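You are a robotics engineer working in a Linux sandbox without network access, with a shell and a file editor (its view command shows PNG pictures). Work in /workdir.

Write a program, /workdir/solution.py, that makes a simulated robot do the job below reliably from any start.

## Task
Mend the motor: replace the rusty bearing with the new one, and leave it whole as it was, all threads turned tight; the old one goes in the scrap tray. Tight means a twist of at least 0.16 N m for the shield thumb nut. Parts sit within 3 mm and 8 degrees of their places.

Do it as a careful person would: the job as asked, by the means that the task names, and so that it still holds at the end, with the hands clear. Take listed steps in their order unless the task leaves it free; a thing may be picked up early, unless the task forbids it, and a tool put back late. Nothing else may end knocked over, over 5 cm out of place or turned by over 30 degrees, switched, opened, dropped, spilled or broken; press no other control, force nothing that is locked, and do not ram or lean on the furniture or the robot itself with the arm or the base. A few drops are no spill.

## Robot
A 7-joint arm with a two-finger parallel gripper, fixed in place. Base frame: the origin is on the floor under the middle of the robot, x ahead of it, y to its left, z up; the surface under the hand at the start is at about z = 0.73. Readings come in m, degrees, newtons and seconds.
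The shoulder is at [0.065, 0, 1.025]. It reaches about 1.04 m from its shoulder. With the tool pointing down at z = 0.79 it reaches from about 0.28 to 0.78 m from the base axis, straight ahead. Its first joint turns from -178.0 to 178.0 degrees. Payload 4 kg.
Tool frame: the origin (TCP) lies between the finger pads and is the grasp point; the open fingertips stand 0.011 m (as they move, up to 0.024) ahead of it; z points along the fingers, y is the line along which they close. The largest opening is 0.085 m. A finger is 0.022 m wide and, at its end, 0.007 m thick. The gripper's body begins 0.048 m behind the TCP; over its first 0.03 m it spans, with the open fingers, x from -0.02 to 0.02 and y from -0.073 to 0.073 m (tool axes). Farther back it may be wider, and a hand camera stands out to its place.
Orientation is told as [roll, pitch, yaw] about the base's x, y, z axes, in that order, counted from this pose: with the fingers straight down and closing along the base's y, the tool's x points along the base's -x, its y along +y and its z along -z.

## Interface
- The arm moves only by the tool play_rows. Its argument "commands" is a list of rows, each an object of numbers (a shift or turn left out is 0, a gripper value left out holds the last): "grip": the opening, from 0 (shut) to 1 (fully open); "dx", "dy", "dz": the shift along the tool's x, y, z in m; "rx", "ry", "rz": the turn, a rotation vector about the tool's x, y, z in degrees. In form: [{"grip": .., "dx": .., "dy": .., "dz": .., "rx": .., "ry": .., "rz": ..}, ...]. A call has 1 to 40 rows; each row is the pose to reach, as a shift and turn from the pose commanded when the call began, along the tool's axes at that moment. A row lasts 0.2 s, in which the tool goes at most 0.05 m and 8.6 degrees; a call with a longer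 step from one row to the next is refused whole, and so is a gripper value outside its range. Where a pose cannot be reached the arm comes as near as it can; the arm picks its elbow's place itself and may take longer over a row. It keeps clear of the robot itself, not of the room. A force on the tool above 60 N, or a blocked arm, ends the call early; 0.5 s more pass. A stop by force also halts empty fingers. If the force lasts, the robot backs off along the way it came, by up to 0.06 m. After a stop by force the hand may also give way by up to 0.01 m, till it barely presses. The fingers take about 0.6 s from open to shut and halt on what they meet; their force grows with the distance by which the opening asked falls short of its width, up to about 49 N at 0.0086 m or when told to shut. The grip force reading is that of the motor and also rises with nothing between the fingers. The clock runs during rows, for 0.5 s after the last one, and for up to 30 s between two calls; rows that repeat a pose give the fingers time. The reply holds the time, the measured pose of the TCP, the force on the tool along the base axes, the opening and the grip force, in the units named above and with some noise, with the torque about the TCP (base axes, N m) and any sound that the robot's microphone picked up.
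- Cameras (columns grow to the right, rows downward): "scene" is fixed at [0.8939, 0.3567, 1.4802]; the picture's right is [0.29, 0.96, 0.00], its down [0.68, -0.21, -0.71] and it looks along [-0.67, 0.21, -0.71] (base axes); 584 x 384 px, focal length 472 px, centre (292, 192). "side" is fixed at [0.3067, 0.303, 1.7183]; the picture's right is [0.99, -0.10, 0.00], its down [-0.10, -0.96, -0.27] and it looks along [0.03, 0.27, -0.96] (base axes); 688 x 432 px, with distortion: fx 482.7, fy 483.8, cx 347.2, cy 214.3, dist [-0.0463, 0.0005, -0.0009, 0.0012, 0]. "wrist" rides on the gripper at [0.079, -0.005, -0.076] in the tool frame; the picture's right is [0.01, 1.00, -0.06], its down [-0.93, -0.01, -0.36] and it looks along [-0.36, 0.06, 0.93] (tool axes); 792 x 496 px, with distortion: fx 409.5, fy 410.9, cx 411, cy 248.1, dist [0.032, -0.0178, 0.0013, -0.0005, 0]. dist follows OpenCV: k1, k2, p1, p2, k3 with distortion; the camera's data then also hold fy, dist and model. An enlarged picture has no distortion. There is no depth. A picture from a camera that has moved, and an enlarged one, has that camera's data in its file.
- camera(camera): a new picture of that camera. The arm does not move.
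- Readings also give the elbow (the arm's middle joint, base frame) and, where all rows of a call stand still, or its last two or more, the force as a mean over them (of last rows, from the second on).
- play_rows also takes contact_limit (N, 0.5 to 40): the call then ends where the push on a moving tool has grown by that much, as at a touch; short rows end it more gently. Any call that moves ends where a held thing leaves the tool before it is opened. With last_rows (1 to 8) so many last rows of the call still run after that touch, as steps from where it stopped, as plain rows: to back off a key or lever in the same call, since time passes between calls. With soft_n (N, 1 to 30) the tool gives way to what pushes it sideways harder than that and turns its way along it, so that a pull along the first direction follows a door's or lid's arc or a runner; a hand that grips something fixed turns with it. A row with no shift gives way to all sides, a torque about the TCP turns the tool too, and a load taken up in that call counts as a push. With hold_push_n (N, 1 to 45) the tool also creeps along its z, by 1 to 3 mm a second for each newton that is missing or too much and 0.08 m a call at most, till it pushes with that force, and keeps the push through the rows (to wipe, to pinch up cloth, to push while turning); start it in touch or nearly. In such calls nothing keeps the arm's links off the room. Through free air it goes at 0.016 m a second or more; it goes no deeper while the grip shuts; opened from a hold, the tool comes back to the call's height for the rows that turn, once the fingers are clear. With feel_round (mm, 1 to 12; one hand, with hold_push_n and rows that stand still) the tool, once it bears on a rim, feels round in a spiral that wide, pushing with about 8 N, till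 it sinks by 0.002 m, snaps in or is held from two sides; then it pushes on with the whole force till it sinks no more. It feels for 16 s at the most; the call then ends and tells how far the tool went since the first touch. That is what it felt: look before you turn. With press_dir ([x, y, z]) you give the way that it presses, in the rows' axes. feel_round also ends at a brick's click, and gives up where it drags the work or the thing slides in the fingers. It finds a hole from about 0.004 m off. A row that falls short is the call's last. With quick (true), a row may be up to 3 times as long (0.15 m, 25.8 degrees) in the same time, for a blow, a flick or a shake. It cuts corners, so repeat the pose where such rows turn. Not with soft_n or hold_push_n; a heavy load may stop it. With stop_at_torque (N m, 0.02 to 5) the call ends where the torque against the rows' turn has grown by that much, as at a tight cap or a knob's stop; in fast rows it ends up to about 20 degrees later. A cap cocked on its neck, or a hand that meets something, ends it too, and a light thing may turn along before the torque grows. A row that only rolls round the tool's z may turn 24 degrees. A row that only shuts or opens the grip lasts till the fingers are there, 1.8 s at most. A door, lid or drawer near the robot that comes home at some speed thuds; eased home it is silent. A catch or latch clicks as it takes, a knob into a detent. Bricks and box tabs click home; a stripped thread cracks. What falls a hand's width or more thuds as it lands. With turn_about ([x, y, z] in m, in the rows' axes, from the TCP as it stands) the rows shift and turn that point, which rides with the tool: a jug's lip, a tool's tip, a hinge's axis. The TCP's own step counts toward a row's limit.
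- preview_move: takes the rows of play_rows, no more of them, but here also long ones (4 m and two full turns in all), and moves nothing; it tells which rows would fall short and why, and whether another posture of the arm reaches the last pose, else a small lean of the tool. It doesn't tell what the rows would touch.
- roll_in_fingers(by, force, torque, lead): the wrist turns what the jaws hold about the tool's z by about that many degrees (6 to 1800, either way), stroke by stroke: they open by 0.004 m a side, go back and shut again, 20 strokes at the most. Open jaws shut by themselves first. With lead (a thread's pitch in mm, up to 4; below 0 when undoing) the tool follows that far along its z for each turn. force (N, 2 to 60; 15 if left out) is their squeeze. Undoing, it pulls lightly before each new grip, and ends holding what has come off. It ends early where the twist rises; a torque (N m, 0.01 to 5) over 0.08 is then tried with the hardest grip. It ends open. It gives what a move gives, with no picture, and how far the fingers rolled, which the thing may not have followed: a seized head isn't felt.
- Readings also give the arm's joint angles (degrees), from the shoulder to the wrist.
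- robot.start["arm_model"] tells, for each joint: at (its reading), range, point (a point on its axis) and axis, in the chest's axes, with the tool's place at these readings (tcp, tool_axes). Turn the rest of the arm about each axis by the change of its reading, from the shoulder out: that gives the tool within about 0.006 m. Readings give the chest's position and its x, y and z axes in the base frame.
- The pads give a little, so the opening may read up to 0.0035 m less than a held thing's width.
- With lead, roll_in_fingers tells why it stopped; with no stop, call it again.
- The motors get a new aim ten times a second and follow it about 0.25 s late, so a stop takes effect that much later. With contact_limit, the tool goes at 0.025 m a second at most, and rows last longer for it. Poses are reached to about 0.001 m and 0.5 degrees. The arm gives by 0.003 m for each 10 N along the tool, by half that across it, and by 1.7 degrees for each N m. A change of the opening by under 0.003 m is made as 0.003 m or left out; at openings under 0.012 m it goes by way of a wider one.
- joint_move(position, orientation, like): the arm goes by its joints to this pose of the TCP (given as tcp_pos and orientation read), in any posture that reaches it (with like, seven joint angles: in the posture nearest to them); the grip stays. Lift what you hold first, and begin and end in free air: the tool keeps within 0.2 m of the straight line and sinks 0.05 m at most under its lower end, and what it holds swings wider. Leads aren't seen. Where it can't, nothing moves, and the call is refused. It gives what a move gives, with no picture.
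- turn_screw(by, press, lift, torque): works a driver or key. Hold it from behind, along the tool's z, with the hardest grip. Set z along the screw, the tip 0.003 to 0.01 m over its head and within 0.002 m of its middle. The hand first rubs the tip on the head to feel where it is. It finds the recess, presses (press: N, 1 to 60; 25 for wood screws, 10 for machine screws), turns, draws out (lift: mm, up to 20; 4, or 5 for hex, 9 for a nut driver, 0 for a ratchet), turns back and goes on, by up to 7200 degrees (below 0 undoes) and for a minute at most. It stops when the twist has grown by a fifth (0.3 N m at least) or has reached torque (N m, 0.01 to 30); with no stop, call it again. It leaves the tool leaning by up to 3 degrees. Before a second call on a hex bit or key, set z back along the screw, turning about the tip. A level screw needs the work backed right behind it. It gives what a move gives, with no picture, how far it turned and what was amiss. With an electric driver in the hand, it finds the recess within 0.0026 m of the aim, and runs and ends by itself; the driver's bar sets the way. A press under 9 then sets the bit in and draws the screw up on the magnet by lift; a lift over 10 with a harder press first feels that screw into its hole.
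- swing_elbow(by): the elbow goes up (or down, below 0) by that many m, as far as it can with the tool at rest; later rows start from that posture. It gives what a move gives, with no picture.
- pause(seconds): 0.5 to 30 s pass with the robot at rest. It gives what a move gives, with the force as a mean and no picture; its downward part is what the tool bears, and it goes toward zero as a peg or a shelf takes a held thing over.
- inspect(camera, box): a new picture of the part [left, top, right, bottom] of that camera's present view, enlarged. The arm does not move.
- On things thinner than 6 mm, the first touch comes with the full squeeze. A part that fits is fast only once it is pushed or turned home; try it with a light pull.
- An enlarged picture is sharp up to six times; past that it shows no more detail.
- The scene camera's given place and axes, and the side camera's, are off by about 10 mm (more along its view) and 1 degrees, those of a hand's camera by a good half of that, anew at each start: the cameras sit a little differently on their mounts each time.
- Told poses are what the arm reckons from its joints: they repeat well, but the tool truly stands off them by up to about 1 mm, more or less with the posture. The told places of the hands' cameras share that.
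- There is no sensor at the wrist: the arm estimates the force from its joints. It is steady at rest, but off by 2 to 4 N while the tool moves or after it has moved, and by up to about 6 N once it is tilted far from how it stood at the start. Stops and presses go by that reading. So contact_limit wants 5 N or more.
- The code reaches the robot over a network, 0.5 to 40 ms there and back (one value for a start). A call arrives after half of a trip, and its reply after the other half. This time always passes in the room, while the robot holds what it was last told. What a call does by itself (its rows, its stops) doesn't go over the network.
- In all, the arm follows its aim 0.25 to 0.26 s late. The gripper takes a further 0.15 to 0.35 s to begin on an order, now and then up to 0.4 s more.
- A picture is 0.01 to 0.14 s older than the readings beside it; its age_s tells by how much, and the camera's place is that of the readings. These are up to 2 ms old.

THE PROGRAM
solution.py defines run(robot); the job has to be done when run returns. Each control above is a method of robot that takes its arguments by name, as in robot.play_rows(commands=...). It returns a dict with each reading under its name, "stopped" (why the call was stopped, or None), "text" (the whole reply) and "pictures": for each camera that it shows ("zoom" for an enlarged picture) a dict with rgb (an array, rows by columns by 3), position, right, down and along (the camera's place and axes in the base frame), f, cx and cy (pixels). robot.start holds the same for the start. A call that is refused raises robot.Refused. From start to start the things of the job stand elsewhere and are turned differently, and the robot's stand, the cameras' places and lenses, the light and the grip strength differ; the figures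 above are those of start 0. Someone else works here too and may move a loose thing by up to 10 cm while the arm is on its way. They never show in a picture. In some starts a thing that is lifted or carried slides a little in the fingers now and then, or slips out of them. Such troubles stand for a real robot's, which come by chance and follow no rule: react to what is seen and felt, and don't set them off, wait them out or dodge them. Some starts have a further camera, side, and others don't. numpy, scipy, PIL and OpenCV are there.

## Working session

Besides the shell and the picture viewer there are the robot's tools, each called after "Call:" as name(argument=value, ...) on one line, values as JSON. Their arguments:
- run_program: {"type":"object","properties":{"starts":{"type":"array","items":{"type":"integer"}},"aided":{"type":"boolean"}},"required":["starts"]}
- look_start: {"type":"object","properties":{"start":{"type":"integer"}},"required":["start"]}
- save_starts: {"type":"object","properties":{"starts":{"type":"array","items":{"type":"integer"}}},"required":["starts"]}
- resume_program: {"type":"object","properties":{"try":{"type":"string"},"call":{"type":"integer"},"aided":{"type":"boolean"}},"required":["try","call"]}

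Start 0 reads:
t: 0.0
tcp_pos: [0.0682, 0.3703, 1.0803]
orientation: [0.1, 0.0, 0.0]
contact_force: [0.0, 0.0, 0.2]
wrist_torque: [0.01, 0.0, 0.0]
gripper_width: 0.0853
grip_force: 0.1
joint angles: [88.6, 8.1, 0.1, 91.3, 0.0, 80.4, 91.5]
elbow: [0.067, 0.0589, 1.4409]
chest position: [-0.0, 0.0001, 1.0248]
chest axes: [[1.0, -0.0002, 0.0], [0.0002, 1.0, 0.0], [0.0, 0.0, 1.0]]
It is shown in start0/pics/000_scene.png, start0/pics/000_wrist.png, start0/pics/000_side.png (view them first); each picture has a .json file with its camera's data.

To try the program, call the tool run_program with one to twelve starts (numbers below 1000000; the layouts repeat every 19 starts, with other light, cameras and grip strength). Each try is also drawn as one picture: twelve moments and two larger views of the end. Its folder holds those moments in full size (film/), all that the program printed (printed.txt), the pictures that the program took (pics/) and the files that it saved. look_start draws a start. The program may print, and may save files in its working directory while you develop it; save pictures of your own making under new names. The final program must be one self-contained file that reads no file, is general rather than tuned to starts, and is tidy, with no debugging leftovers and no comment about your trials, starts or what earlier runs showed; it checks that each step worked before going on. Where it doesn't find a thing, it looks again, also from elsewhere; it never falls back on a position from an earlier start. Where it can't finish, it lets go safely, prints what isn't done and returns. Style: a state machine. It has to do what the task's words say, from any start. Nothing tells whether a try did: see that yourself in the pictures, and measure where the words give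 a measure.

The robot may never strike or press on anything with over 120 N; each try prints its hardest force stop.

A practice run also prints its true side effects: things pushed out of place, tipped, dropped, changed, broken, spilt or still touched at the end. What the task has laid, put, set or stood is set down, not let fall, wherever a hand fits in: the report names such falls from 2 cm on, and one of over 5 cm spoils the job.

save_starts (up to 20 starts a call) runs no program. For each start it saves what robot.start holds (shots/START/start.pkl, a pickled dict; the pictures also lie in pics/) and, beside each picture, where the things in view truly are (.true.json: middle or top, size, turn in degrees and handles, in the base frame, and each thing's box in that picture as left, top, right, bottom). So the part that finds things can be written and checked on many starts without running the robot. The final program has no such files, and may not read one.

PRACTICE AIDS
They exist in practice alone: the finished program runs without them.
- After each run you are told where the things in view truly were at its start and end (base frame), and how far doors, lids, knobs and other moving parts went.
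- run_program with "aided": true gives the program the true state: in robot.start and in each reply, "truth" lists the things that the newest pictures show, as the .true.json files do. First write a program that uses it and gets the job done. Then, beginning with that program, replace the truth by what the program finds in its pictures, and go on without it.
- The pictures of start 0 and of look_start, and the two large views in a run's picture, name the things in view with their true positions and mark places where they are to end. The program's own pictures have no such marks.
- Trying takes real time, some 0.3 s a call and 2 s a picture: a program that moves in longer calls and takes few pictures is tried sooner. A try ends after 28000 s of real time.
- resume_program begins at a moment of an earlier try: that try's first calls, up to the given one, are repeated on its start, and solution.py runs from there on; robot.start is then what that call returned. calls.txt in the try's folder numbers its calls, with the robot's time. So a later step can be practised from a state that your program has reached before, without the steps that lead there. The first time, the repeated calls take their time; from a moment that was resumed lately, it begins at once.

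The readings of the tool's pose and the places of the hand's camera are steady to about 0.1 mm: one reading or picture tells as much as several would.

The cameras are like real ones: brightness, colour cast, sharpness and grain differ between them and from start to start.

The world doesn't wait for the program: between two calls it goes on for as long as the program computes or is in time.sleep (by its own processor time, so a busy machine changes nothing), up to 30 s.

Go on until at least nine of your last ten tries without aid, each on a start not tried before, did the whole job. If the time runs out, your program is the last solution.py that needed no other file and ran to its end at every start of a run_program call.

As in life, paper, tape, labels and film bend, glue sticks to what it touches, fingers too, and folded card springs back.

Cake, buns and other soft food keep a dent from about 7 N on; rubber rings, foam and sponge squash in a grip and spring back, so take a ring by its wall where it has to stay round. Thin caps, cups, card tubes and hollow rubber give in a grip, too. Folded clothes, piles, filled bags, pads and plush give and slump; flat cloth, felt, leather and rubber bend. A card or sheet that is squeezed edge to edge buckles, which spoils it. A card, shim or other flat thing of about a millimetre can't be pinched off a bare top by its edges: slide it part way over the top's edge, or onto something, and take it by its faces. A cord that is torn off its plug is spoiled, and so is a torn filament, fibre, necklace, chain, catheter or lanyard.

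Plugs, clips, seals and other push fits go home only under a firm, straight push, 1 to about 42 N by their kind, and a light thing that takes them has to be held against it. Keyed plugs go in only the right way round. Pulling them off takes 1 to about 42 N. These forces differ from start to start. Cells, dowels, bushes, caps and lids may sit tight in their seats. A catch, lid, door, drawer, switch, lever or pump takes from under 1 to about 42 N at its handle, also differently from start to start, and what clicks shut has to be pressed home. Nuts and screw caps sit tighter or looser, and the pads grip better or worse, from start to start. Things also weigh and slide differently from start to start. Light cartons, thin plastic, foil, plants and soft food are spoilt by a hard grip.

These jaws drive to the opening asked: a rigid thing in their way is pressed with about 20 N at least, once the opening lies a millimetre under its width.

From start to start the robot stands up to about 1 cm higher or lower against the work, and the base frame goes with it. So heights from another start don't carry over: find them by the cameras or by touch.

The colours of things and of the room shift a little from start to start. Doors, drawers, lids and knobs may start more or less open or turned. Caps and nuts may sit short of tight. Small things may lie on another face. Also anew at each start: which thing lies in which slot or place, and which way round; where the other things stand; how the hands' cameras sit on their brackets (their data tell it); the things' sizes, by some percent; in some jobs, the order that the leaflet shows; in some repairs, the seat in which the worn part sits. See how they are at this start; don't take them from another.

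```bash
cd /workdir; ls -laR . | head -50; cat start0/pics/*.json; nproc; free -g; python3 -c "import cv2, scipy, numpy; print(cv2.__version__, scipy.__version__, numpy.__version__)"
```

```text
.:
total 16
drwxr-xr-x  4 agent agent 4096 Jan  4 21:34 .
drwxr-xr-x 22 root  root  4096 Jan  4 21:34 ..
drwxr-xr-x  2 agent agent 4096 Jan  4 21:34 pics
drwxr-xr-x  3 agent agent 4096 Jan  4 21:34 start0

./pics:
total 8
drwxr-xr-x 2 agent agent 4096 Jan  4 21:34 .
drwxr-xr-x 4 agent agent 4096 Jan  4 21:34 ..

./start0:
total 12
drwxr-xr-x 3 agent agent 4096 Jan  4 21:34 .
drwxr-xr-x 4 agent agent 4096 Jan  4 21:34 ..
drwxr-xr-x 2 agent agent 4096 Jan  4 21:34 pics

./start0/pics:
total 1312
drwxr-xr-x 2 agent agent   4096 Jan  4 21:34 .
drwxr-xr-x 3 agent agent   4096 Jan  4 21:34 ..
-rw-r--r-- 1 agent agent    197 Jan  1  1970 000_scene.json
-rw-r--r-- 1 agent agent 367040 Jan  1  1970 000_scene.png
-rw-r--r-- 1 agent agent    275 Jan  1  1970 000_side.json
-rw-r--r-- 1 agent agent 408316 Jan  1  1970 000_side.png
-rw-r--r-- 1 agent agent    278 Jan  1  1970 000_wrist.json
-rw-r--r-- 1 agent agent 542984 Jan  1  1970 000_wrist.png
{"position": [0.8939, 0.3567, 1.4802], "right": [0.2939, 0.9558, 0.0], "down": [0.6768, -0.2081, -0.7061], "along": [-0.6749, 0.2076, -0.7081], "f": 472.4, "cx": 292.0, "cy": 192.0, "age_s": 0.054}{"position": [0.3067, 0.303, 1.7183], "right": [0.9949, -0.101, 0.0], "down": [-0.0971, -0.9566, -0.2746], "along": [0.0277, 0.2732, -0.9616], "f": 482.7, "cx": 347.2, "cy": 214.3, "fy": 483.8, "dist": [-0.0463, 0.0005, -0.0009, 0.0012, 0], "model": "radial", "age_s": 0.056}{"position": [-0.0108, 0.3644, 1.1567], "right": [-0.0084, 0.9982, 0.0601], "down": [0.9336, -0.0137, 0.3581], "along": [0.3583, 0.0591, -0.9317], "f": 409.5, "cx": 411.0, "cy": 248.1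, "fy": 410.9, "dist": [0.032, -0.0178, 0.0013, -0.0005, 0], "model": "radial", "age_s": 0.035}2
               total        used        free      shared  buff/cache   available
Mem:               3           0           3           0           0           3
Swap:              0           0           0
4.12.0 1.16.1 2.3.5
```

View /workdir/start0/pics/000_scene.png

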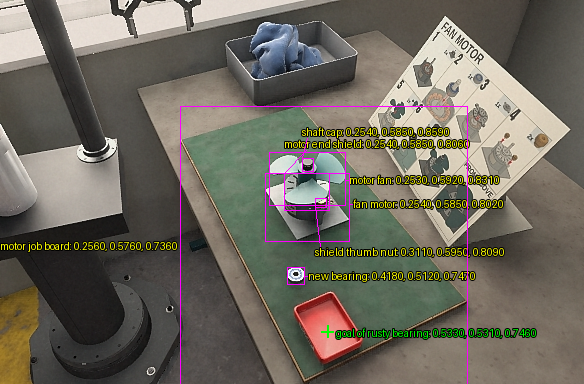

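View /workdir/start0/pics/000_wrist.png

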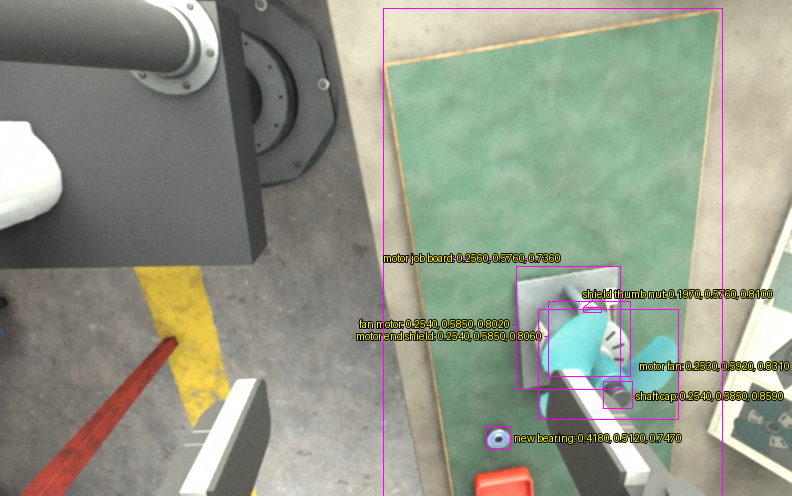

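View /workdir/start0/pics/000_side.png

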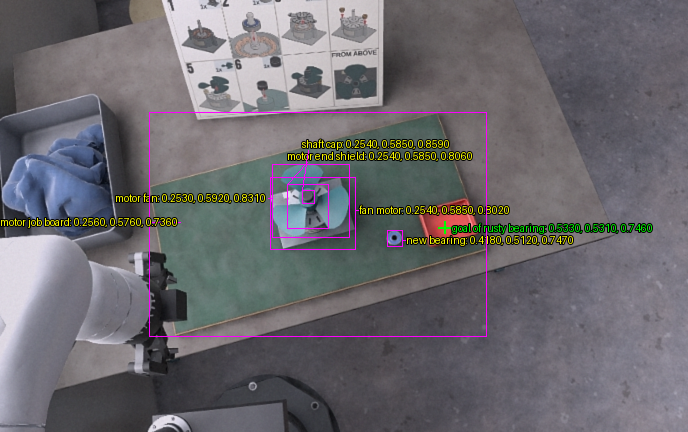

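Call:
save_starts(starts=[0,1,2,3,4,5,6,7,8,9,10,11,12,13,14,15,16,17,18])

```text
shots/0: start.pkl, pics/000_scene.true.json, pics/000_wrist.true.json, pics/000_side.true.json
shots/1: start.pkl, pics/000_scene.true.json, pics/000_wrist.true.json, pics/000_side.true.json
shots/2: start.pkl, pics/000_scene.true.json, pics/000_wrist.true.json, pics/000_side.true.json
shots/3: start.pkl, pics/000_scene.true.json, pics/000_wrist.true.json, pics/000_side.true.json
shots/4: start.pkl, pics/000_scene.true.json, pics/000_wrist.true.json, pics/000_side.true.json
shots/5: start.pkl, pics/000_scene.true.json, pics/000_wrist.true.json, pics/000_side.true.json
shots/6: start.pkl, pics/000_scene.true.json, pics/000_wrist.true.json, pics/000_side.true.json
shots/7: start.pkl, pics/000_scene.true.json, pics/000_wrist.true.json, pics/000_side.true.json
shots/8: start.pkl, pics/000_scene.true.json, pics/000_wrist.true.json, pics/000_side.true.json
shots/9: start.pkl, pics/000_scene.true.json, pics/000_wrist.true.json, pics/000_side.true.json
shots/10: start.pkl, pics/000_scene.true.json, pics/000_wrist.true.json, pics/000_side.true.json
shots/11: start.pkl, pics/000_scene.true.json, pics/000_wrist.true.json, pics/000_side.true.json
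shots/12: start.pkl, pics/000_scene.true.json, pics/000_wrist.true.json, pics/000_side.true.json
shots/13: start.pkl, pics/000_scene.true.json, pics/000_wrist.true.json, pics/000_side.true.json
shots/14: start.pkl, pics/000_scene.true.json, pics/000_wrist.true.json, pics/000_side.true.json
shots/15: start.pkl, pics/000_scene.true.json, pics/000_wrist.true.json, pics/000_side.true.json
shots/16: start.pkl, pics/000_scene.true.json, pics/000_wrist.true.json, pics/000_side.true.json
shots/17: start.pkl, pics/000_scene.true.json, pics/000_wrist.true.json, pics/000_side.true.json
shots/18: start.pkl, pics/000_scene.true.json, pics/000_wrist.true.json, pics/000_side.true.json
```

```bash
cd /workdir; ls -R shots/0; cat shots/0/pics/000_scene.true.json; echo; python3 -c "
import pickle
d=pickle.load(open('shots/0/start.pkl','rb'))
for k,v in d.items():
    if k=='pictures':
        for c,p in v.items():
            print(c,{a:(b.shape if a=='rgb' else b) for a,b in p.items()})
    else: print(k,repr(v))
"
```

```text
shots/0:
pics
start.pkl

shots/0/pics:
000_scene.json
000_scene.png
000_scene.true.json
000_side.json
000_side.png
000_side.true.json
000_wrist.json
000_wrist.png
000_wrist.true.json
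{"time_s": 0.0, "things": [{"name": "new bearing", "centre": [0.418, 0.512, 0.747], "size": [0.031, 0.031, 0.01], "yaw": 9.0, "tilt": 0, "foot_top_z": [0.742, 0.752], "box": [287, 267, 304, 284]}, {"name": "motor end shield", "centre": [0.254, 0.585, 0.806], "size": [0.136, 0.089, 0.019], "yaw": 9.0, "tilt": 0, "foot_top_z": [0.796, 0.815], "box": [284, 173, 329, 210]}, {"name": "motor fan", "centre": [0.253, 0.592, 0.831], "size": [0.151, 0.141, 0.042], "yaw": 9.0, "tilt": 0, "foot_top_z": [0.809, 0.852], "box": [269, 152, 345, 205]}, {"name": "shield thumb nut", "centre": [0.197, 0.576, 0.81], "size": [0.021, 0.021, 0.015], "yaw": 120.0, "tilt": 0, "foot_top_z": [0.802, 0.817]}, {"name": "shield thumb nut", "centre": [0.311, 0.595, 0.809], "size": [0.021, 0.021, 0.015], "yaw": -115.0, "tilt": 0, "foot_top_z": [0.801, 0.817], "box": [315, 198, 326, 207]}, {"name": "shaft cap", "centre": [0.254, 0.585, 0.859], "size": [0.021, 0.021, 0.014], "yaw": 9.0, "tilt": 0, "foot_top_z": [0.852, 0.867], "box": [302, 158, 313, 171]}, {"name": "motor scrap", "top": [0.533, 0.531, 0.746], "size": [0.098, 0.072], "yaw": 9.0}, {"name": "fan motor", "centre": [0.254, 0.585, 0.802], "size": [0.154, 0.119, 0.119], "yaw": 9.0, "tilt": 0, "foot_top_z": [0.742, 0.861], "box": [265, 173, 349, 241]}, {"name": "motor job board", "centre": [0.256, 0.576, 0.736], "size": [0.656, 0.326, 0.012], "yaw": 9.0, "tilt": 0, "foot_top_z": [0.73, 0.742], "box": [180, 106, 467, 384]}]}
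stopped None
text 't: 0.0\ntcp_pos: [0.0682, 0.3703, 1.0803]\norientation: [0.1, 0.0, 0.0]\ncontact_force: [0.0, 0.0, 0.2]\nwrist_torque: [0.01, 0.0, 0.0]\ngripper_width: 0.0853\ngrip_force: 0.1\njoint angles: [88.6, 8.1, 0.1, 91.3, 0.0, 80.4, 91.5]\nelbow: [0.067, 0.0589, 1.4409]\nchest position: [-0.0, 0.0001, 1.0248]\nchest axes: [[1.0, -0.0002, 0.0], [0.0002, 1.0, 0.0], [0.0, 0.0, 1.0]]'
t 0.0
tcp_pos [0.0682, 0.3703, 1.0803]
orientation [0.1, 0.0, 0.0]
contact_force [0.0, 0.0, 0.2]
wrist_torque [0.01, 0.0, 0.0]
gripper_width 0.0853
grip_force 0.1
joint angles [88.6, 8.1, 0.1, 91.3, 0.0, 80.4, 91.5]
elbow [0.067, 0.0589, 1.4409]
chest position [-0.0, 0.0001, 1.0248]
chest axes [[1.0, -0.0002, 0.0], [0.0002, 1.0, 0.0], [0.0, 0.0, 1.0]]
scene {'position': array([0.8939, 0.3567, 1.4802]), 'right': array([0.2939, 0.9558, 0.    ]), 'down': array([ 0.6768, -0.2081, -0.7061]), 'along': array([-0.6749,  0.2076, -0.7081]), 'f': 472.4, 'cx': 292.0, 'cy': 192.0, 'age_s': 0.054, 'rgb': (384, 584, 3)}
wrist {'position': array([-0.0108,  0.3644,  1.1567]), 'right': array([-0.0084,  0.9982,  0.0601]), 'down': array([ 0.9336, -0.0137,  0.3581]), 'along': array([ 0.3583,  0.0591, -0.9317]), 'f': 409.5, 'cx': 411.0, 'cy': 248.1, 'fy': 410.9, 'dist': array([ 0.032 , -0.0178,  0.0013, -0.0005,  0.    ]), 'model': 'radial', 'age_s': 0.035, 'rgb': (496, 792, 3)}
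side {'position': array([0.3067, 0.303 , 1.7183]), 'right': array([ 0.9949, -0.101 ,  0.    ]), 'down': array([-0.0971, -0.9566, -0.2746]), 'along': array([ 0.0277,  0.2732, -0.9616]), 'f': 482.7, 'cx': 347.2, 'cy': 214.3, 'fy': 483.8, 'dist': array([-0.0463,  0.0005, -0.0009,  0.0012,  0.    ]), 'model': 'radial', 'age_s': 0.056, 'rgb': (432, 688, 3)}
arm_model {'at': [88.56, 8.14, 0.06, 91.3, -0.02, 80.45, 91.47], 'range': [[-175.0, 175.0], [-126.0, 126.0], [-175.0, 175.0], [2.0, 145.0], [-175.0, 175.0], [-117.0, 117.0], [-175.0, 175.0]], 'point': [[0.06, 0.0, -0.1284], [0.0654, -0.0001, 0.0], [0.0725, 0.0295, 0.2083], [0.0669, 0.0594, 0.4165], [0.0659, 0.2651, 0.3823], [0.0684, 0.3696, 0.365], [0.0682, 0.3699, 0.1975]], 'axis': [[0.0, 0.0, 1.0], [-0.9997, 0.0251, 0.0], [-0.0036, -0.1416, -0.9899], [-0.9997, 0.0261, -0.0001], [-0.0258, -0.9861, 0.164], [-0.9997, 0.0262, 0.0002], [0.0002, -0.002, 1.0]], 'slides': [False, False, False, False, False, False, False], 'tcp': [0.0682, 0.3702, 0.0555], 'tool_axes': [[-1.0, 0.0005, 0.0002], [0.0005, 1.0, 0.002], [-0.0002, 0.002, -1.0]]}
```

```bash
cd /workdir; python3 -c "
import pickle,json,glob
import numpy as np, cv2
ims=[]
for s in range(19):
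    d=pickle.load(open(f'shots/{s}/start.pkl','rb'))
    print(s,d['tcp_pos'],d['orientation'],{c:(p['rgb'].shape[:2],np.round(p['position'],2).tolist(),p['f']) for c,p in d['pictures'].items()})
    ims.append(cv2.resize(d['pictures']['scene']['rgb'],(480,320)))
ims.append(ims[0]*0)
m=np.vstack([np.hstack(ims[i*4:i*4+4]) for i in range(5)])
cv2.imwrite('/tmp/m.png',m[:,:,::-1])
"
```

```text
0 [0.0682, 0.3703, 1.0803] [0.1, 0.0, 0.0] {'scene': ((384, 584), [0.89, 0.36, 1.48], 472.4), 'wrist': ((496, 792), [-0.01, 0.36, 1.16], 409.5), 'side': ((432, 688), [0.31, 0.3, 1.72], 482.7)}
1 [-0.1868, 0.327, 1.0574] [0.0, 0.1, 0.0] {'scene': ((384, 584), [1.04, 0.56, 1.73], 527.5), 'wrist': ((496, 792), [-0.27, 0.33, 1.14], 378.7), 'side': ((432, 688), [0.28, 0.4, 1.79], 447.2)}
2 [0.155, 0.4331, 1.0434] [0.0, 0.0, 0.0] {'scene': ((384, 584), [0.93, -0.06, 1.44], 485.5), 'wrist': ((496, 792), [0.08, 0.43, 1.12], 372.3), 'side': ((432, 688), [0.62, 0.05, 2.05], 554.8)}
3 [0.2425, 0.2877, 1.131] [0.0, 0.0, 0.0] {'scene': ((384, 584), [1.08, 0.01, 1.4], 468.0), 'wrist': ((496, 792), [0.16, 0.29, 1.2], 380.0), 'side': ((432, 688), [0.42, 0.07, 1.75], 556.3)}
4 [0.3148, 0.3357, 1.0777] [0.0, -0.1, 0.1] {'scene': ((384, 584), [0.97, 0.13, 1.51], 499.0), 'wrist': ((496, 792), [0.23, 0.33, 1.16], 344.1), 'side': ((432, 688), [0.52, 0.45, 1.77], 529.3)}
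5 [0.3535, 0.2652, 1.0071] [0.1, -0.1, -0.1] {'scene': ((384, 584), [0.85, 0.42, 1.56], 507.5), 'wrist': ((496, 792), [0.28, 0.27, 1.08], 350.6), 'side': ((432, 688), [0.25, 0.55, 1.76], 530.7)}
6 [0.4688, 0.0795, 1.0973] [0.0, 0.0, 0.0] {'scene': ((384, 584), [0.97, 0.21, 1.61], 527.5), 'wrist': ((496, 792), [0.39, 0.08, 1.17], 406.6), 'side': ((432, 688), [0.28, 0.34, 1.81], 573.2)}
7 [0.3884, 0.2456, 1.1124] [0.0, -0.1, 0.0] {'scene': ((384, 584), [1.09, 0.1, 1.38], 519.1), 'wrist': ((496, 792), [0.31, 0.24, 1.19], 418.0), 'side': ((432, 688), [0.51, 0.17, 1.71], 508.4)}
8 [0.2419, 0.3913, 1.0667] [0.1, 0.0, 0.0] {'scene': ((384, 584), [0.92, 0.08, 1.39], 527.5), 'wrist': ((496, 792), [0.17, 0.39, 1.14], 364.2), 'side': ((432, 688), [0.44, 0.26, 1.75], 470.6)}
9 [0.0627, 0.3713, 1.101] [0.0, 0.0, 0.0] {'scene': ((384, 584), [0.74, 0.34, 1.6], 450.5), 'wrist': ((496, 792), [-0.01, 0.37, 1.18], 417.8), 'side': ((432, 688), [0.15, 0.4, 1.74], 561.9)}
10 [0.3423, -0.3706, 1.0027] [0.0, 0.0, 0.0] {'scene': ((384, 584), [-0.25, -1.02, 1.43], 517.5), 'wrist': ((496, 792), [0.26, -0.37, 1.08], 365.9), 'side': ((432, 688), [0.05, -0.46, 1.76], 508.1)}
11 [0.2435, 0.2866, 1.1058] [0.0, 0.0, 0.0] {'scene': ((384, 584), [1.05, 0.17, 1.33], 516.5), 'wrist': ((496, 792), [0.16, 0.28, 1.18], 367.5), 'side': ((432, 688), [0.77, 0.26, 2.04], 567.5)}
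12 [0.3176, 0.302, 1.0725] [0.1, 0.1, -0.1] {'scene': ((384, 584), [0.94, 0.33, 1.52], 509.3), 'wrist': ((496, 792), [0.24, 0.3, 1.15], 349.1), 'side': ((432, 688), [0.23, 0.41, 1.74], 545.4)}
13 [0.1577, 0.4324, 1.0817] [0.1, -0.1, -0.1] {'scene': ((384, 584), [0.96, -0.11, 1.89], 527.5), 'wrist': ((496, 792), [0.08, 0.44, 1.16], 367.1), 'side': ((432, 688), [0.14, 0.15, 2.06], 556.3)}
14 [0.3665, 0.3089, 1.0251] [0.1, 0.0, 0.0] {'scene': ((384, 584), [-0.43, 0.26, 1.39], 527.5), 'wrist': ((496, 792), [0.28, 0.3, 1.1], 401.7), 'side': ((432, 688), [0.07, 0.3, 1.72], 545.4)}
15 [0.4483, 0.1025, 1.0711] [0.0, 0.0, 0.0] {'scene': ((384, 584), [0.92, 0.23, 1.61], 527.5), 'wrist': ((496, 792), [0.37, 0.1, 1.14], 405.6), 'side': ((432, 688), [0.27, 0.18, 1.71], 545.4)}
16 [-0.0173, 0.4329, 1.0853] [0.0, 0.0, 0.0] {'scene': ((384, 584), [0.85, 0.07, 1.48], 416.3), 'wrist': ((496, 792), [-0.1, 0.44, 1.16], 350.2), 'side': ((432, 688), [0.54, 0.05, 2.05], 550.8)}
17 [0.4784, 0.2583, 1.0608] [0.0, 0.0, -0.1] {'scene': ((384, 584), [-0.2, 0.23, 1.4], 527.5), 'wrist': ((496, 792), [0.4, 0.26, 1.14], 377.5), 'side': ((432, 688), [0.6, 0.3, 1.75], 415.9)}
18 [0.244, -0.3946, 1.058] [-0.1, 0.0, 0.0] {'scene': ((384, 584), [0.04, -0.88, 1.57], 527.5), 'wrist': ((496, 792), [0.16, -0.4, 1.14], 402.7), 'side': ((432, 688), [0.58, -0.45, 1.71], 448.3)}
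```

View /tmp/m.png

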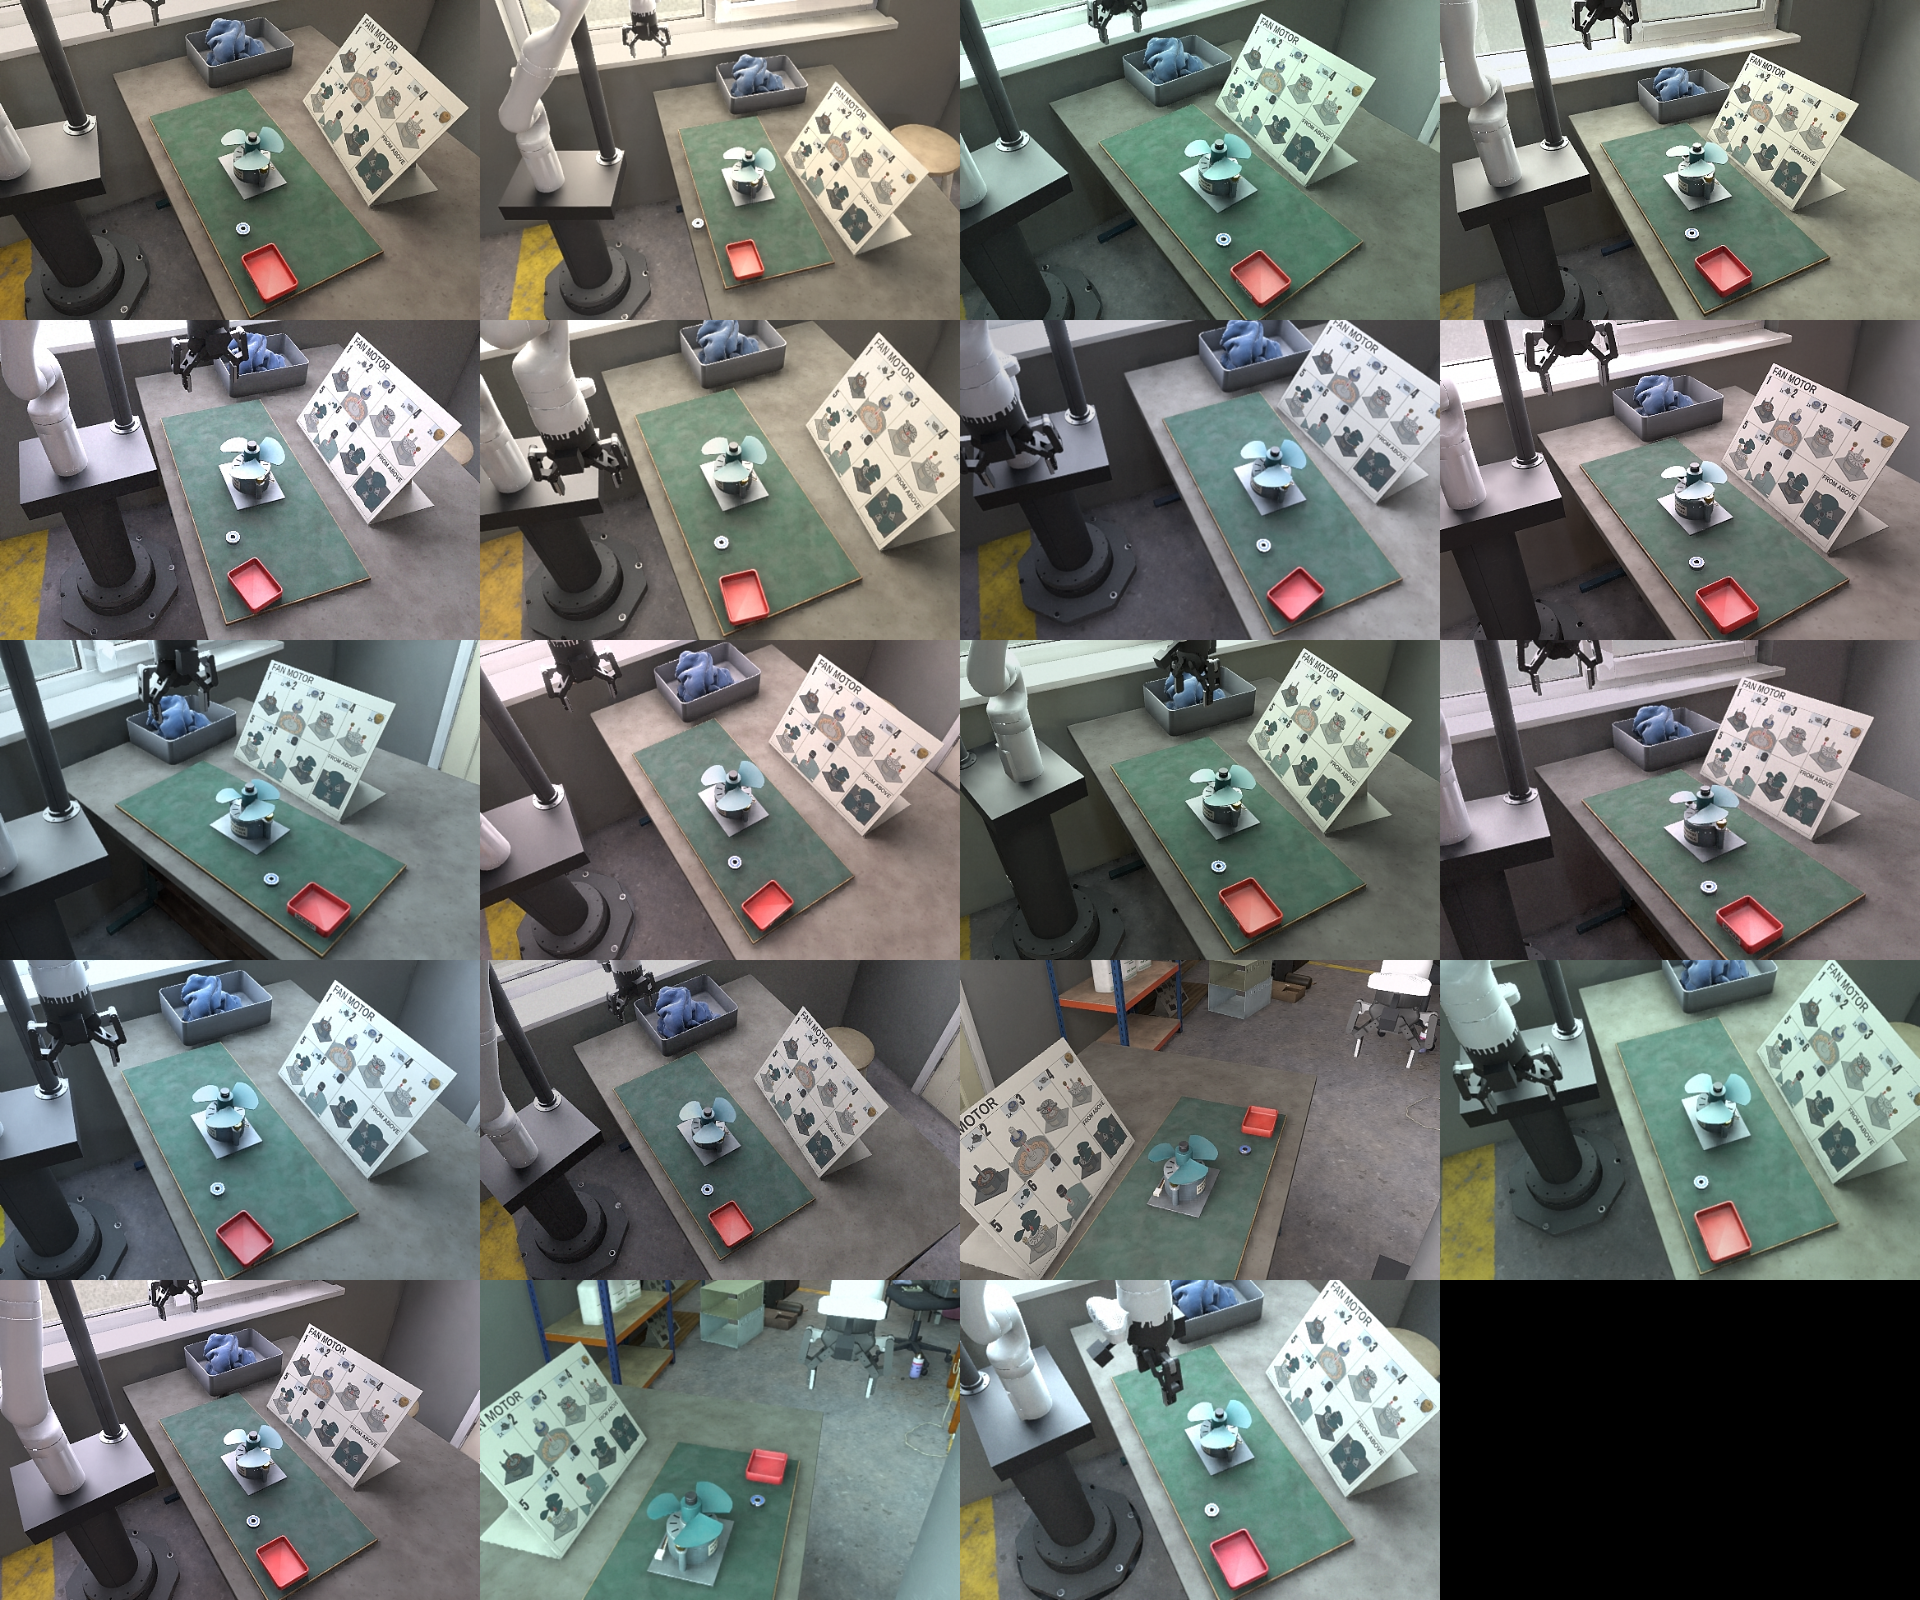

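```bash
cd /workdir; python3 -c "
import pickle,json,glob
import numpy as np, cv2
for s in range(19):
    T={}
    for f in glob.glob(f'shots/{s}/pics/*.true.json'):
        for t in json.load(open(f))['things']:
            t.pop('box',None)
            T[(t['name'],str(t.get('centre')))]=t
    print('---',s)
    for k in sorted(T):
        t=T[k]; print('  ',t['name'],t.get('centre',t.get('top')),t['size'],t['yaw'],t.get('tilt'),t.get('foot_top_z'))
"
```

```text
--- 0
   fan motor [0.254, 0.585, 0.802] [0.154, 0.119, 0.119] 9.0 0 [0.742, 0.861]
   motor end shield [0.254, 0.585, 0.806] [0.136, 0.089, 0.019] 9.0 0 [0.796, 0.815]
   motor fan [0.253, 0.592, 0.831] [0.151, 0.141, 0.042] 9.0 0 [0.809, 0.852]
   motor job board [0.256, 0.576, 0.736] [0.656, 0.326, 0.012] 9.0 0 [0.73, 0.742]
   motor scrap [0.533, 0.531, 0.746] [0.098, 0.072] 9.0 None None
   new bearing [0.418, 0.512, 0.747] [0.031, 0.031, 0.01] 9.0 0 [0.742, 0.752]
   shaft cap [0.254, 0.585, 0.859] [0.021, 0.021, 0.014] 9.0 0 [0.852, 0.867]
   shield thumb nut [0.197, 0.576, 0.81] [0.021, 0.021, 0.015] 120.0 0 [0.802, 0.817]
   shield thumb nut [0.311, 0.595, 0.809] [0.021, 0.021, 0.015] -115.0 0 [0.801, 0.817]
--- 1
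   motor end shield [0.083, 0.636, 0.819] [0.144, 0.095, 0.02] 15.0 0 [0.809, 0.829]
   motor fan [0.082, 0.643, 0.846] [0.161, 0.15, 0.045] 15.0 0 [0.823, 0.868]
   motor scrap [0.368, 0.616, 0.755] [0.097, 0.072] 15.0 None None
   new bearing [0.235, 0.486, 0.745] [0.033, 0.033, 0.01] 57.0 0 [0.74, 0.75]
   shaft cap [0.083, 0.636, 0.876] [0.023, 0.023, 0.015] 15.0 0 [0.868, 0.884]
   shield thumb nut [0.024, 0.621, 0.824] [0.023, 0.023, 0.016] -38.0 0 [0.816, 0.832]
   shield thumb nut [0.143, 0.652, 0.822] [0.023, 0.023, 0.016] 15.0 0 [0.814, 0.83]
--- 2Traceback (most recent call last):
  File "<string>", line 12, in <module>
    t=T[k]; print('  ',t['name'],t.get('centre',t.get('top')),t['size'],t['yaw'],t.get('tilt'),t.get('foot_top_z'))
                                                              ~^^^^^^^^
KeyError: 'size'
```

```bash
cd /workdir; python3 -c "
import pickle,json,glob
import numpy as np, cv2
for s in range(19):
    T={}
    for f in glob.glob(f'shots/{s}/pics/*.true.json'):
        for t in json.load(open(f))['things']:
            t.pop('box',None)
            T[(t['name'],str(t.get('centre')))]=t
    print('---',s)
    for k in sorted(T):
        t=T[k]
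        if 'size' not in t: print('  ',t); continue
        print('  ',t['name'][-10:],t.get('centre',t.get('top')),t['size'],t['yaw'],t.get('foot_top_z'))
" | cut -c1-130
```

```text
--- 0
   fan motor [0.254, 0.585, 0.802] [0.154, 0.119, 0.119] 9.0 [0.742, 0.861]
   end shield [0.254, 0.585, 0.806] [0.136, 0.089, 0.019] 9.0 [0.796, 0.815]
   motor fan [0.253, 0.592, 0.831] [0.151, 0.141, 0.042] 9.0 [0.809, 0.852]
    job board [0.256, 0.576, 0.736] [0.656, 0.326, 0.012] 9.0 [0.73, 0.742]
   otor scrap [0.533, 0.531, 0.746] [0.098, 0.072] 9.0 None
   ew bearing [0.418, 0.512, 0.747] [0.031, 0.031, 0.01] 9.0 [0.742, 0.752]
   shaft cap [0.254, 0.585, 0.859] [0.021, 0.021, 0.014] 9.0 [0.852, 0.867]
    thumb nut [0.197, 0.576, 0.81] [0.021, 0.021, 0.015] 120.0 [0.802, 0.817]
    thumb nut [0.311, 0.595, 0.809] [0.021, 0.021, 0.015] -115.0 [0.801, 0.817]
--- 1
   end shield [0.083, 0.636, 0.819] [0.144, 0.095, 0.02] 15.0 [0.809, 0.829]
   motor fan [0.082, 0.643, 0.846] [0.161, 0.15, 0.045] 15.0 [0.823, 0.868]
   otor scrap [0.368, 0.616, 0.755] [0.097, 0.072] 15.0 None
   ew bearing [0.235, 0.486, 0.745] [0.033, 0.033, 0.01] 57.0 [0.74, 0.75]
   shaft cap [0.083, 0.636, 0.876] [0.023, 0.023, 0.015] 15.0 [0.868, 0.884]
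    thumb nut [0.024, 0.621, 0.824] [0.023, 0.023, 0.016] -38.0 [0.816, 0.832]
    thumb nut [0.143, 0.652, 0.822] [0.023, 0.023, 0.016] 15.0 [0.814, 0.83]
--- 2
   {'name': 'blue shirt', 'centre': [0.0, 0.718, 0.776], 'corners': [[-0.073, 0.652, 0.794], [0.08, 0.635, 0.735], [0.085, 0.855, 
   fan motor [0.451, 0.468, 0.803] [0.162, 0.126, 0.126] -8.0 [0.74, 0.865]
   end shield [0.451, 0.468, 0.807] [0.143, 0.094, 0.02] -8.0 [0.797, 0.817]
   motor fan [0.452, 0.475, 0.833] [0.16, 0.149, 0.045] -8.0 [0.811, 0.855]
    job board [0.45, 0.459, 0.734] [0.651, 0.327, 0.011] -8.0 [0.729, 0.74]
   otor scrap [0.699, 0.332, 0.744] [0.087, 0.077] -8.0 None
   ew bearing [0.584, 0.349, 0.745] [0.032, 0.032, 0.01] -8.0 [0.74, 0.75]
   shaft cap [0.451, 0.468, 0.863] [0.022, 0.022, 0.015] -8.0 [0.856, 0.871]
    thumb nut [0.391, 0.477, 0.811] [0.022, 0.022, 0.016] -35.0 [0.803, 0.819]
    thumb nut [0.511, 0.46, 0.81] [0.022, 0.022, 0.016] -8.0 [0.802, 0.818]
--- 3
   fan motor [0.378, 0.449, 0.814] [0.165, 0.128, 0.128] -3.0 [0.75, 0.878]
   end shield [0.378, 0.449, 0.818] [0.145, 0.095, 0.021] -3.0 [0.808, 0.828]
   motor fan [0.378, 0.456, 0.845] [0.162, 0.151, 0.045] -3.0 [0.822, 0.867]
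    job board [0.377, 0.439, 0.744] [0.695, 0.318, 0.012] -3.0 [0.738, 0.75]
   otor scrap [0.657, 0.346, 0.754] [0.093, 0.074] -177.0 None
   ew bearing [0.532, 0.345, 0.755] [0.033, 0.033, 0.01] -3.0 [0.75, 0.76]
   shaft cap [0.378, 0.449, 0.876] [0.023, 0.023, 0.015] -3.0 [0.868, 0.883]
    thumb nut [0.439, 0.446, 0.821] [0.023, 0.023, 0.016] -3.0 [0.813, 0.829]
--- 4
   fan motor [0.303, 0.433, 0.81] [0.164, 0.127, 0.127] -3.0 [0.746, 0.873]
   end shield [0.303, 0.433, 0.814] [0.144, 0.095, 0.02] -3.0 [0.804, 0.824]
   motor fan [0.303, 0.44, 0.841] [0.161, 0.15, 0.045] -3.0 [0.818, 0.863]
    job board [0.302, 0.423, 0.741] [0.688, 0.328, 0.011] -3.0 [0.735, 0.746]
   otor scrap [0.585, 0.326, 0.75] [0.093, 0.071] -167.0 None
   ew bearing [0.455, 0.327, 0.751] [0.033, 0.033, 0.01] -3.0 [0.746, 0.757]
   scrap tray [0.585, 0.326, 0.758] [0.099, 0.076, 0.023] -167.0 [0.746, 0.769]
   shaft cap [0.303, 0.433, 0.871] [0.023, 0.023, 0.015] -3.0 [0.864, 0.879]
    thumb nut [0.364, 0.43, 0.818] [0.023, 0.023, 0.016] 11.0 [0.81, 0.826]
--- 5
   fan motor [0.178, 0.554, 0.805] [0.157, 0.122, 0.122] 12.0 [0.745, 0.866]
   end shield [0.178, 0.554, 0.809] [0.139, 0.091, 0.02] 12.0 [0.8, 0.819]
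   motor fan [0.176, 0.56, 0.835] [0.155, 0.144, 0.043] 12.0 [0.813, 0.857]
    job board [0.18, 0.544, 0.739] [0.691, 0.318, 0.011] 12.0 [0.733, 0.745]
   otor scrap [0.486, 0.513, 0.748] [0.092, 0.074] 4.0 None
   ew bearing [0.352, 0.492, 0.749] [0.031, 0.031, 0.01] 12.0 [0.745, 0.754]
   scrap tray [0.486, 0.513, 0.755] [0.098, 0.08, 0.022] 4.0 [0.745, 0.766]
   shaft cap [0.178, 0.554, 0.864] [0.022, 0.022, 0.015] 12.0 [0.857, 0.872]
    thumb nut [0.235, 0.566, 0.814] [0.022, 0.022, 0.016] 176.0 [0.806, 0.822]
--- 6
   end shield [0.361, 0.596, 0.81] [0.143, 0.094, 0.02] 4.0 [0.8, 0.821]
   motor fan [0.36, 0.603, 0.837] [0.16, 0.149, 0.045] 4.0 [0.814, 0.859]
   otor scrap [0.657, 0.526, 0.748] [0.097, 0.069] -69.0 None
   ew bearing [0.525, 0.51, 0.748] [0.032, 0.032, 0.01] 4.0 [0.743, 0.754]
   shaft cap [0.361, 0.596, 0.867] [0.022, 0.022, 0.015] 4.0 [0.859, 0.875]
    thumb nut [0.422, 0.601, 0.814] [0.022, 0.022, 0.016] -16.0 [0.806, 0.822]
--- 7
   fan motor [0.367, 0.487, 0.808] [0.155, 0.12, 0.12] 5.0 [0.748, 0.868]
   end shield [0.367, 0.487, 0.812] [0.137, 0.09, 0.019] 5.0 [0.802, 0.822]
   motor fan [0.367, 0.494, 0.837] [0.153, 0.142, 0.043] 5.0 [0.816, 0.859]
    job board [0.368, 0.478, 0.742] [0.69, 0.311, 0.012] 5.0 [0.736, 0.748]
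   otor scrap [0.652, 0.403, 0.752] [0.088, 0.074] -177.0 None
   ew bearing [0.532, 0.406, 0.753] [0.031, 0.031, 0.01] 5.0 [0.748, 0.758]
   shaft cap [0.367, 0.487, 0.866] [0.021, 0.021, 0.015] 5.0 [0.859, 0.874]
    thumb nut [0.425, 0.492, 0.817] [0.021, 0.021, 0.015] -18.0 [0.809, 0.825]
--- 8
   fan motor [0.264, 0.528, 0.802] [0.152, 0.118, 0.118] 13.0 [0.743, 0.862]
   end shield [0.264, 0.528, 0.806] [0.134, 0.088, 0.019] 13.0 [0.797, 0.816]
   motor fan [0.263, 0.534, 0.831] [0.15, 0.14, 0.042] 13.0 [0.81, 0.852]
    job board [0.266, 0.519, 0.738] [0.653, 0.311, 0.011] 13.0 [0.732, 0.743]
   otor scrap [0.544, 0.497, 0.747] [0.088, 0.076] 13.0 None
   ew bearing [0.431, 0.47, 0.748] [0.03, 0.03, 0.01] 13.0 [0.743, 0.753]
   shaft cap [0.264, 0.528, 0.86] [0.021, 0.021, 0.014] 13.0 [0.852, 0.867]
    thumb nut [0.32, 0.541, 0.809] [0.021, 0.021, 0.015] 13.0 [0.801, 0.817]
--- 9
   end shield [0.213, 0.633, 0.807] [0.151, 0.099, 0.021] 4.0 [0.796, 0.818]
   motor fan [0.212, 0.64, 0.835] [0.168, 0.157, 0.047] 4.0 [0.811, 0.858]
   otor scrap [0.509, 0.567, 0.74] [0.098, 0.069] 102.0 None
   ew bearing [0.376, 0.551, 0.742] [0.034, 0.034, 0.011] 4.0 [0.737, 0.747]
   shaft cap [0.213, 0.633, 0.867] [0.023, 0.023, 0.016] 4.0 [0.859, 0.875]
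--- 10
   fan motor [0.321, -0.492, 0.808] [0.154, 0.119, 0.119] -105.0 [0.749, 0.868]
   end shield [0.321, -0.492, 0.812] [0.135, 0.089, 0.019] -105.0 [0.802, 0.822]
   motor fan [0.327, -0.493, 0.837] [0.151, 0.141, 0.042] -105.0 [0.816, 0.858]
    job board [0.312, -0.489, 0.743] [0.647, 0.317, 0.011] -105.0 [0.737, 0.749]
   or leaflet [0.62, -0.541, 0.87] [0.42, 0.193, 0.265] -113.0 [0.737, 1.003]
   otor scrap [0.162, -0.722, 0.752] [0.099, 0.074] -105.0 None
   ew bearing [0.191, -0.61, 0.753] [0.031, 0.031, 0.01] -105.0 [0.749, 0.758]
   shaft cap [0.321, -0.492, 0.866] [0.021, 0.021, 0.014] -105.0 [0.858, 0.873]
    thumb nut [0.307, -0.547, 0.816] [0.021, 0.021, 0.015] -153.0 [0.808, 0.823]
--- 11
   fan motor [0.323, 0.543, 0.81] [0.159, 0.123, 0.123] 10.0 [0.748, 0.871]
   end shield [0.323, 0.543, 0.814] [0.14, 0.092, 0.02] 10.0 [0.804, 0.824]
   motor fan [0.321, 0.549, 0.84] [0.156, 0.146, 0.044] 10.0 [0.818, 0.861]
    job board [0.324, 0.533, 0.743] [0.65, 0.322, 0.011] 10.0 [0.737, 0.748]
   otor scrap [0.6, 0.494, 0.752] [0.088, 0.073] 10.0 None
   ew bearing [0.486, 0.473, 0.753] [0.032, 0.032, 0.01] 10.0 [0.748, 0.758]
   shaft cap [0.323, 0.543, 0.869] [0.022, 0.022, 0.015] 10.0 [0.862, 0.877]
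    thumb nut [0.381, 0.553, 0.817] [0.022, 0.022, 0.016] -142.0 [0.809, 0.825]
--- 12
   fan motor [0.258, 0.576, 0.809] [0.162, 0.126, 0.126] 7.0 [0.746, 0.872]
   end shield [0.258, 0.576, 0.813] [0.143, 0.094, 0.02] 7.0 [0.803, 0.823]
   motor fan [0.257, 0.582, 0.839] [0.16, 0.149, 0.045] 7.0 [0.817, 0.862]
    job board [0.259, 0.566, 0.74] [0.697, 0.326, 0.012] 7.0 [0.734, 0.746]
   otor scrap [0.562, 0.509, 0.75] [0.091, 0.074] -161.0 None
   ew bearing [0.428, 0.496, 0.751] [0.032, 0.032, 0.01] 7.0 [0.746, 0.756]
   shaft cap [0.258, 0.576, 0.87] [0.022, 0.022, 0.015] 7.0 [0.862, 0.877]
    thumb nut [0.319, 0.583, 0.817] [0.022, 0.022, 0.016] 59.0 [0.809, 0.825]
--- 13
   {'name': 'blue shirt', 'centre': [0.009, 0.729, 0.779], 'corners': [[-0.072, 0.672, 0.796], [0.078, 0.638, 0.738], [0.108, 0.85
   fan motor [0.428, 0.431, 0.809] [0.17, 0.132, 0.132] -15.0 [0.743, 0.875]
   end shield [0.428, 0.431, 0.813] [0.15, 0.099, 0.021] -15.0 [0.802, 0.824]
   motor fan [0.43, 0.437, 0.841] [0.168, 0.156, 0.047] -15.0 [0.817, 0.864]
    job board [0.426, 0.421, 0.737] [0.679, 0.327, 0.012] -15.0 [0.731, 0.743]
   otor scrap [0.671, 0.265, 0.747] [0.099, 0.078] -15.0 None
   ew bearing [0.553, 0.295, 0.748] [0.034, 0.034, 0.011] -15.0 [0.743, 0.753]
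   shaft cap [0.428, 0.431, 0.872] [0.023, 0.023, 0.016] -15.0 [0.864, 0.88]
    thumb nut [0.367, 0.447, 0.816] [0.023, 0.023, 0.017] -15.0 [0.808, 0.825]
--- 14
   end shield [0.151, 0.619, 0.793] [0.131, 0.086, 0.019] 10.0 [0.784, 0.802]
   motor fan [0.149, 0.625, 0.817] [0.147, 0.137, 0.041] 10.0 [0.797, 0.838]
   otor scrap [0.442, 0.564, 0.736] [0.092, 0.073] -169.0 None
   ew bearing [0.323, 0.554, 0.736] [0.03, 0.03, 0.009] 10.0 [0.732, 0.741]
   scrap tray [0.442, 0.564, 0.743] [0.098, 0.079, 0.023] -169.0 [0.732, 0.755]
   shaft cap [0.151, 0.619, 0.845] [0.02, 0.02, 0.014] 10.0 [0.838, 0.852]
    thumb nut [0.095, 0.61, 0.798] [0.02, 0.02, 0.015] 15.0 [0.79, 0.805]
--- 15
   end shield [0.363, 0.476, 0.813] [0.136, 0.09, 0.019] 3.0 [0.803, 0.823]
   motor fan [0.362, 0.482, 0.838] [0.152, 0.142, 0.043] 3.0 [0.817, 0.859]
   otor scrap [0.638, 0.397, 0.753] [0.1, 0.08] 3.0 None
   ew bearing [0.52, 0.39, 0.754] [0.031, 0.031, 0.01] 3.0 [0.749, 0.759]
   shaft cap [0.363, 0.476, 0.867] [0.021, 0.021, 0.015] 3.0 [0.86, 0.874]
    thumb nut [0.421, 0.479, 0.816] [0.021, 0.021, 0.015] 92.0 [0.808, 0.824]
--- 16
   {'name': 'blue shirt', 'centre': [-0.156, 0.671, 0.781], 'corners': [[-0.224, 0.6, 0.798], [-0.07, 0.594, 0.74], [-0.081, 0.814
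   end shield [0.312, 0.455, 0.812] [0.143, 0.094, 0.02] -4.0 [0.802, 0.822]
   motor fan [0.313, 0.461, 0.838] [0.16, 0.149, 0.045] -4.0 [0.816, 0.861]
   otor scrap [0.583, 0.342, 0.748] [0.093, 0.073] 176.0 None
   ew bearing [0.462, 0.351, 0.75] [0.033, 0.033, 0.01] -4.0 [0.745, 0.755]
   shaft cap [0.312, 0.455, 0.869] [0.022, 0.022, 0.015] -4.0 [0.861, 0.876]
    thumb nut [0.251, 0.459, 0.817] [0.022, 0.022, 0.016] 37.0 [0.809, 0.825]
    thumb nut [0.373, 0.45, 0.815] [0.022, 0.022, 0.016] -4.0 [0.807, 0.823]
   ing basket [-0.162, 0.694, 0.778] [0.314, 0.245, 0.091] 86.0 [0.733, 0.823]
--- 17
   fan motor [0.332, 0.478, 0.808] [0.165, 0.128, 0.128] 4.0 [0.744, 0.872]
   end shield [0.332, 0.478, 0.812] [0.145, 0.095, 0.021] 4.0 [0.802, 0.822]
   motor fan [0.331, 0.485, 0.839] [0.162, 0.151, 0.045] 4.0 [0.816, 0.861]
    job board [0.332, 0.469, 0.738] [0.671, 0.328, 0.012] 4.0 [0.732, 0.744]
   otor scrap [0.611, 0.4, 0.748] [0.091, 0.08] 4.0 None
   ew bearing [0.492, 0.391, 0.749] [0.033, 0.033, 0.01] 4.0 [0.744, 0.754]
   scrap tray [0.611, 0.4, 0.756] [0.097, 0.086, 0.023] 4.0 [0.744, 0.767]
   shaft cap [0.332, 0.478, 0.869] [0.023, 0.023, 0.015] 4.0 [0.862, 0.877]
    thumb nut [0.27, 0.474, 0.815] [0.023, 0.023, 0.016] 4.0 [0.807, 0.823]
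--- 18
   fan motor [0.399, -0.359, 0.792] [0.149, 0.115, 0.115] -97.0 [0.734, 0.85]
   end shield [0.399, -0.359, 0.796] [0.131, 0.086, 0.019] -97.0 [0.786, 0.805]
   motor fan [0.405, -0.359, 0.82] [0.146, 0.136, 0.041] -97.0 [0.799, 0.84]
    job board [0.389, -0.358, 0.729] [0.679, 0.312, 0.011] -97.0 [0.723, 0.734]
   otor scrap [0.272, -0.622, 0.738] [0.093, 0.078] -97.0 None
   ew bearing [0.287, -0.502, 0.739] [0.03, 0.03, 0.009] -97.0 [0.734, 0.744]
   scrap tray [0.272, -0.622, 0.745] [0.099, 0.084, 0.02] -97.0 [0.734, 0.755]
   shaft cap [0.399, -0.359, 0.848] [0.02, 0.02, 0.014] -97.0 [0.841, 0.855]
    thumb nut [0.392, -0.414, 0.798] [0.02, 0.02, 0.015] -97.0 [0.791, 0.806]
```

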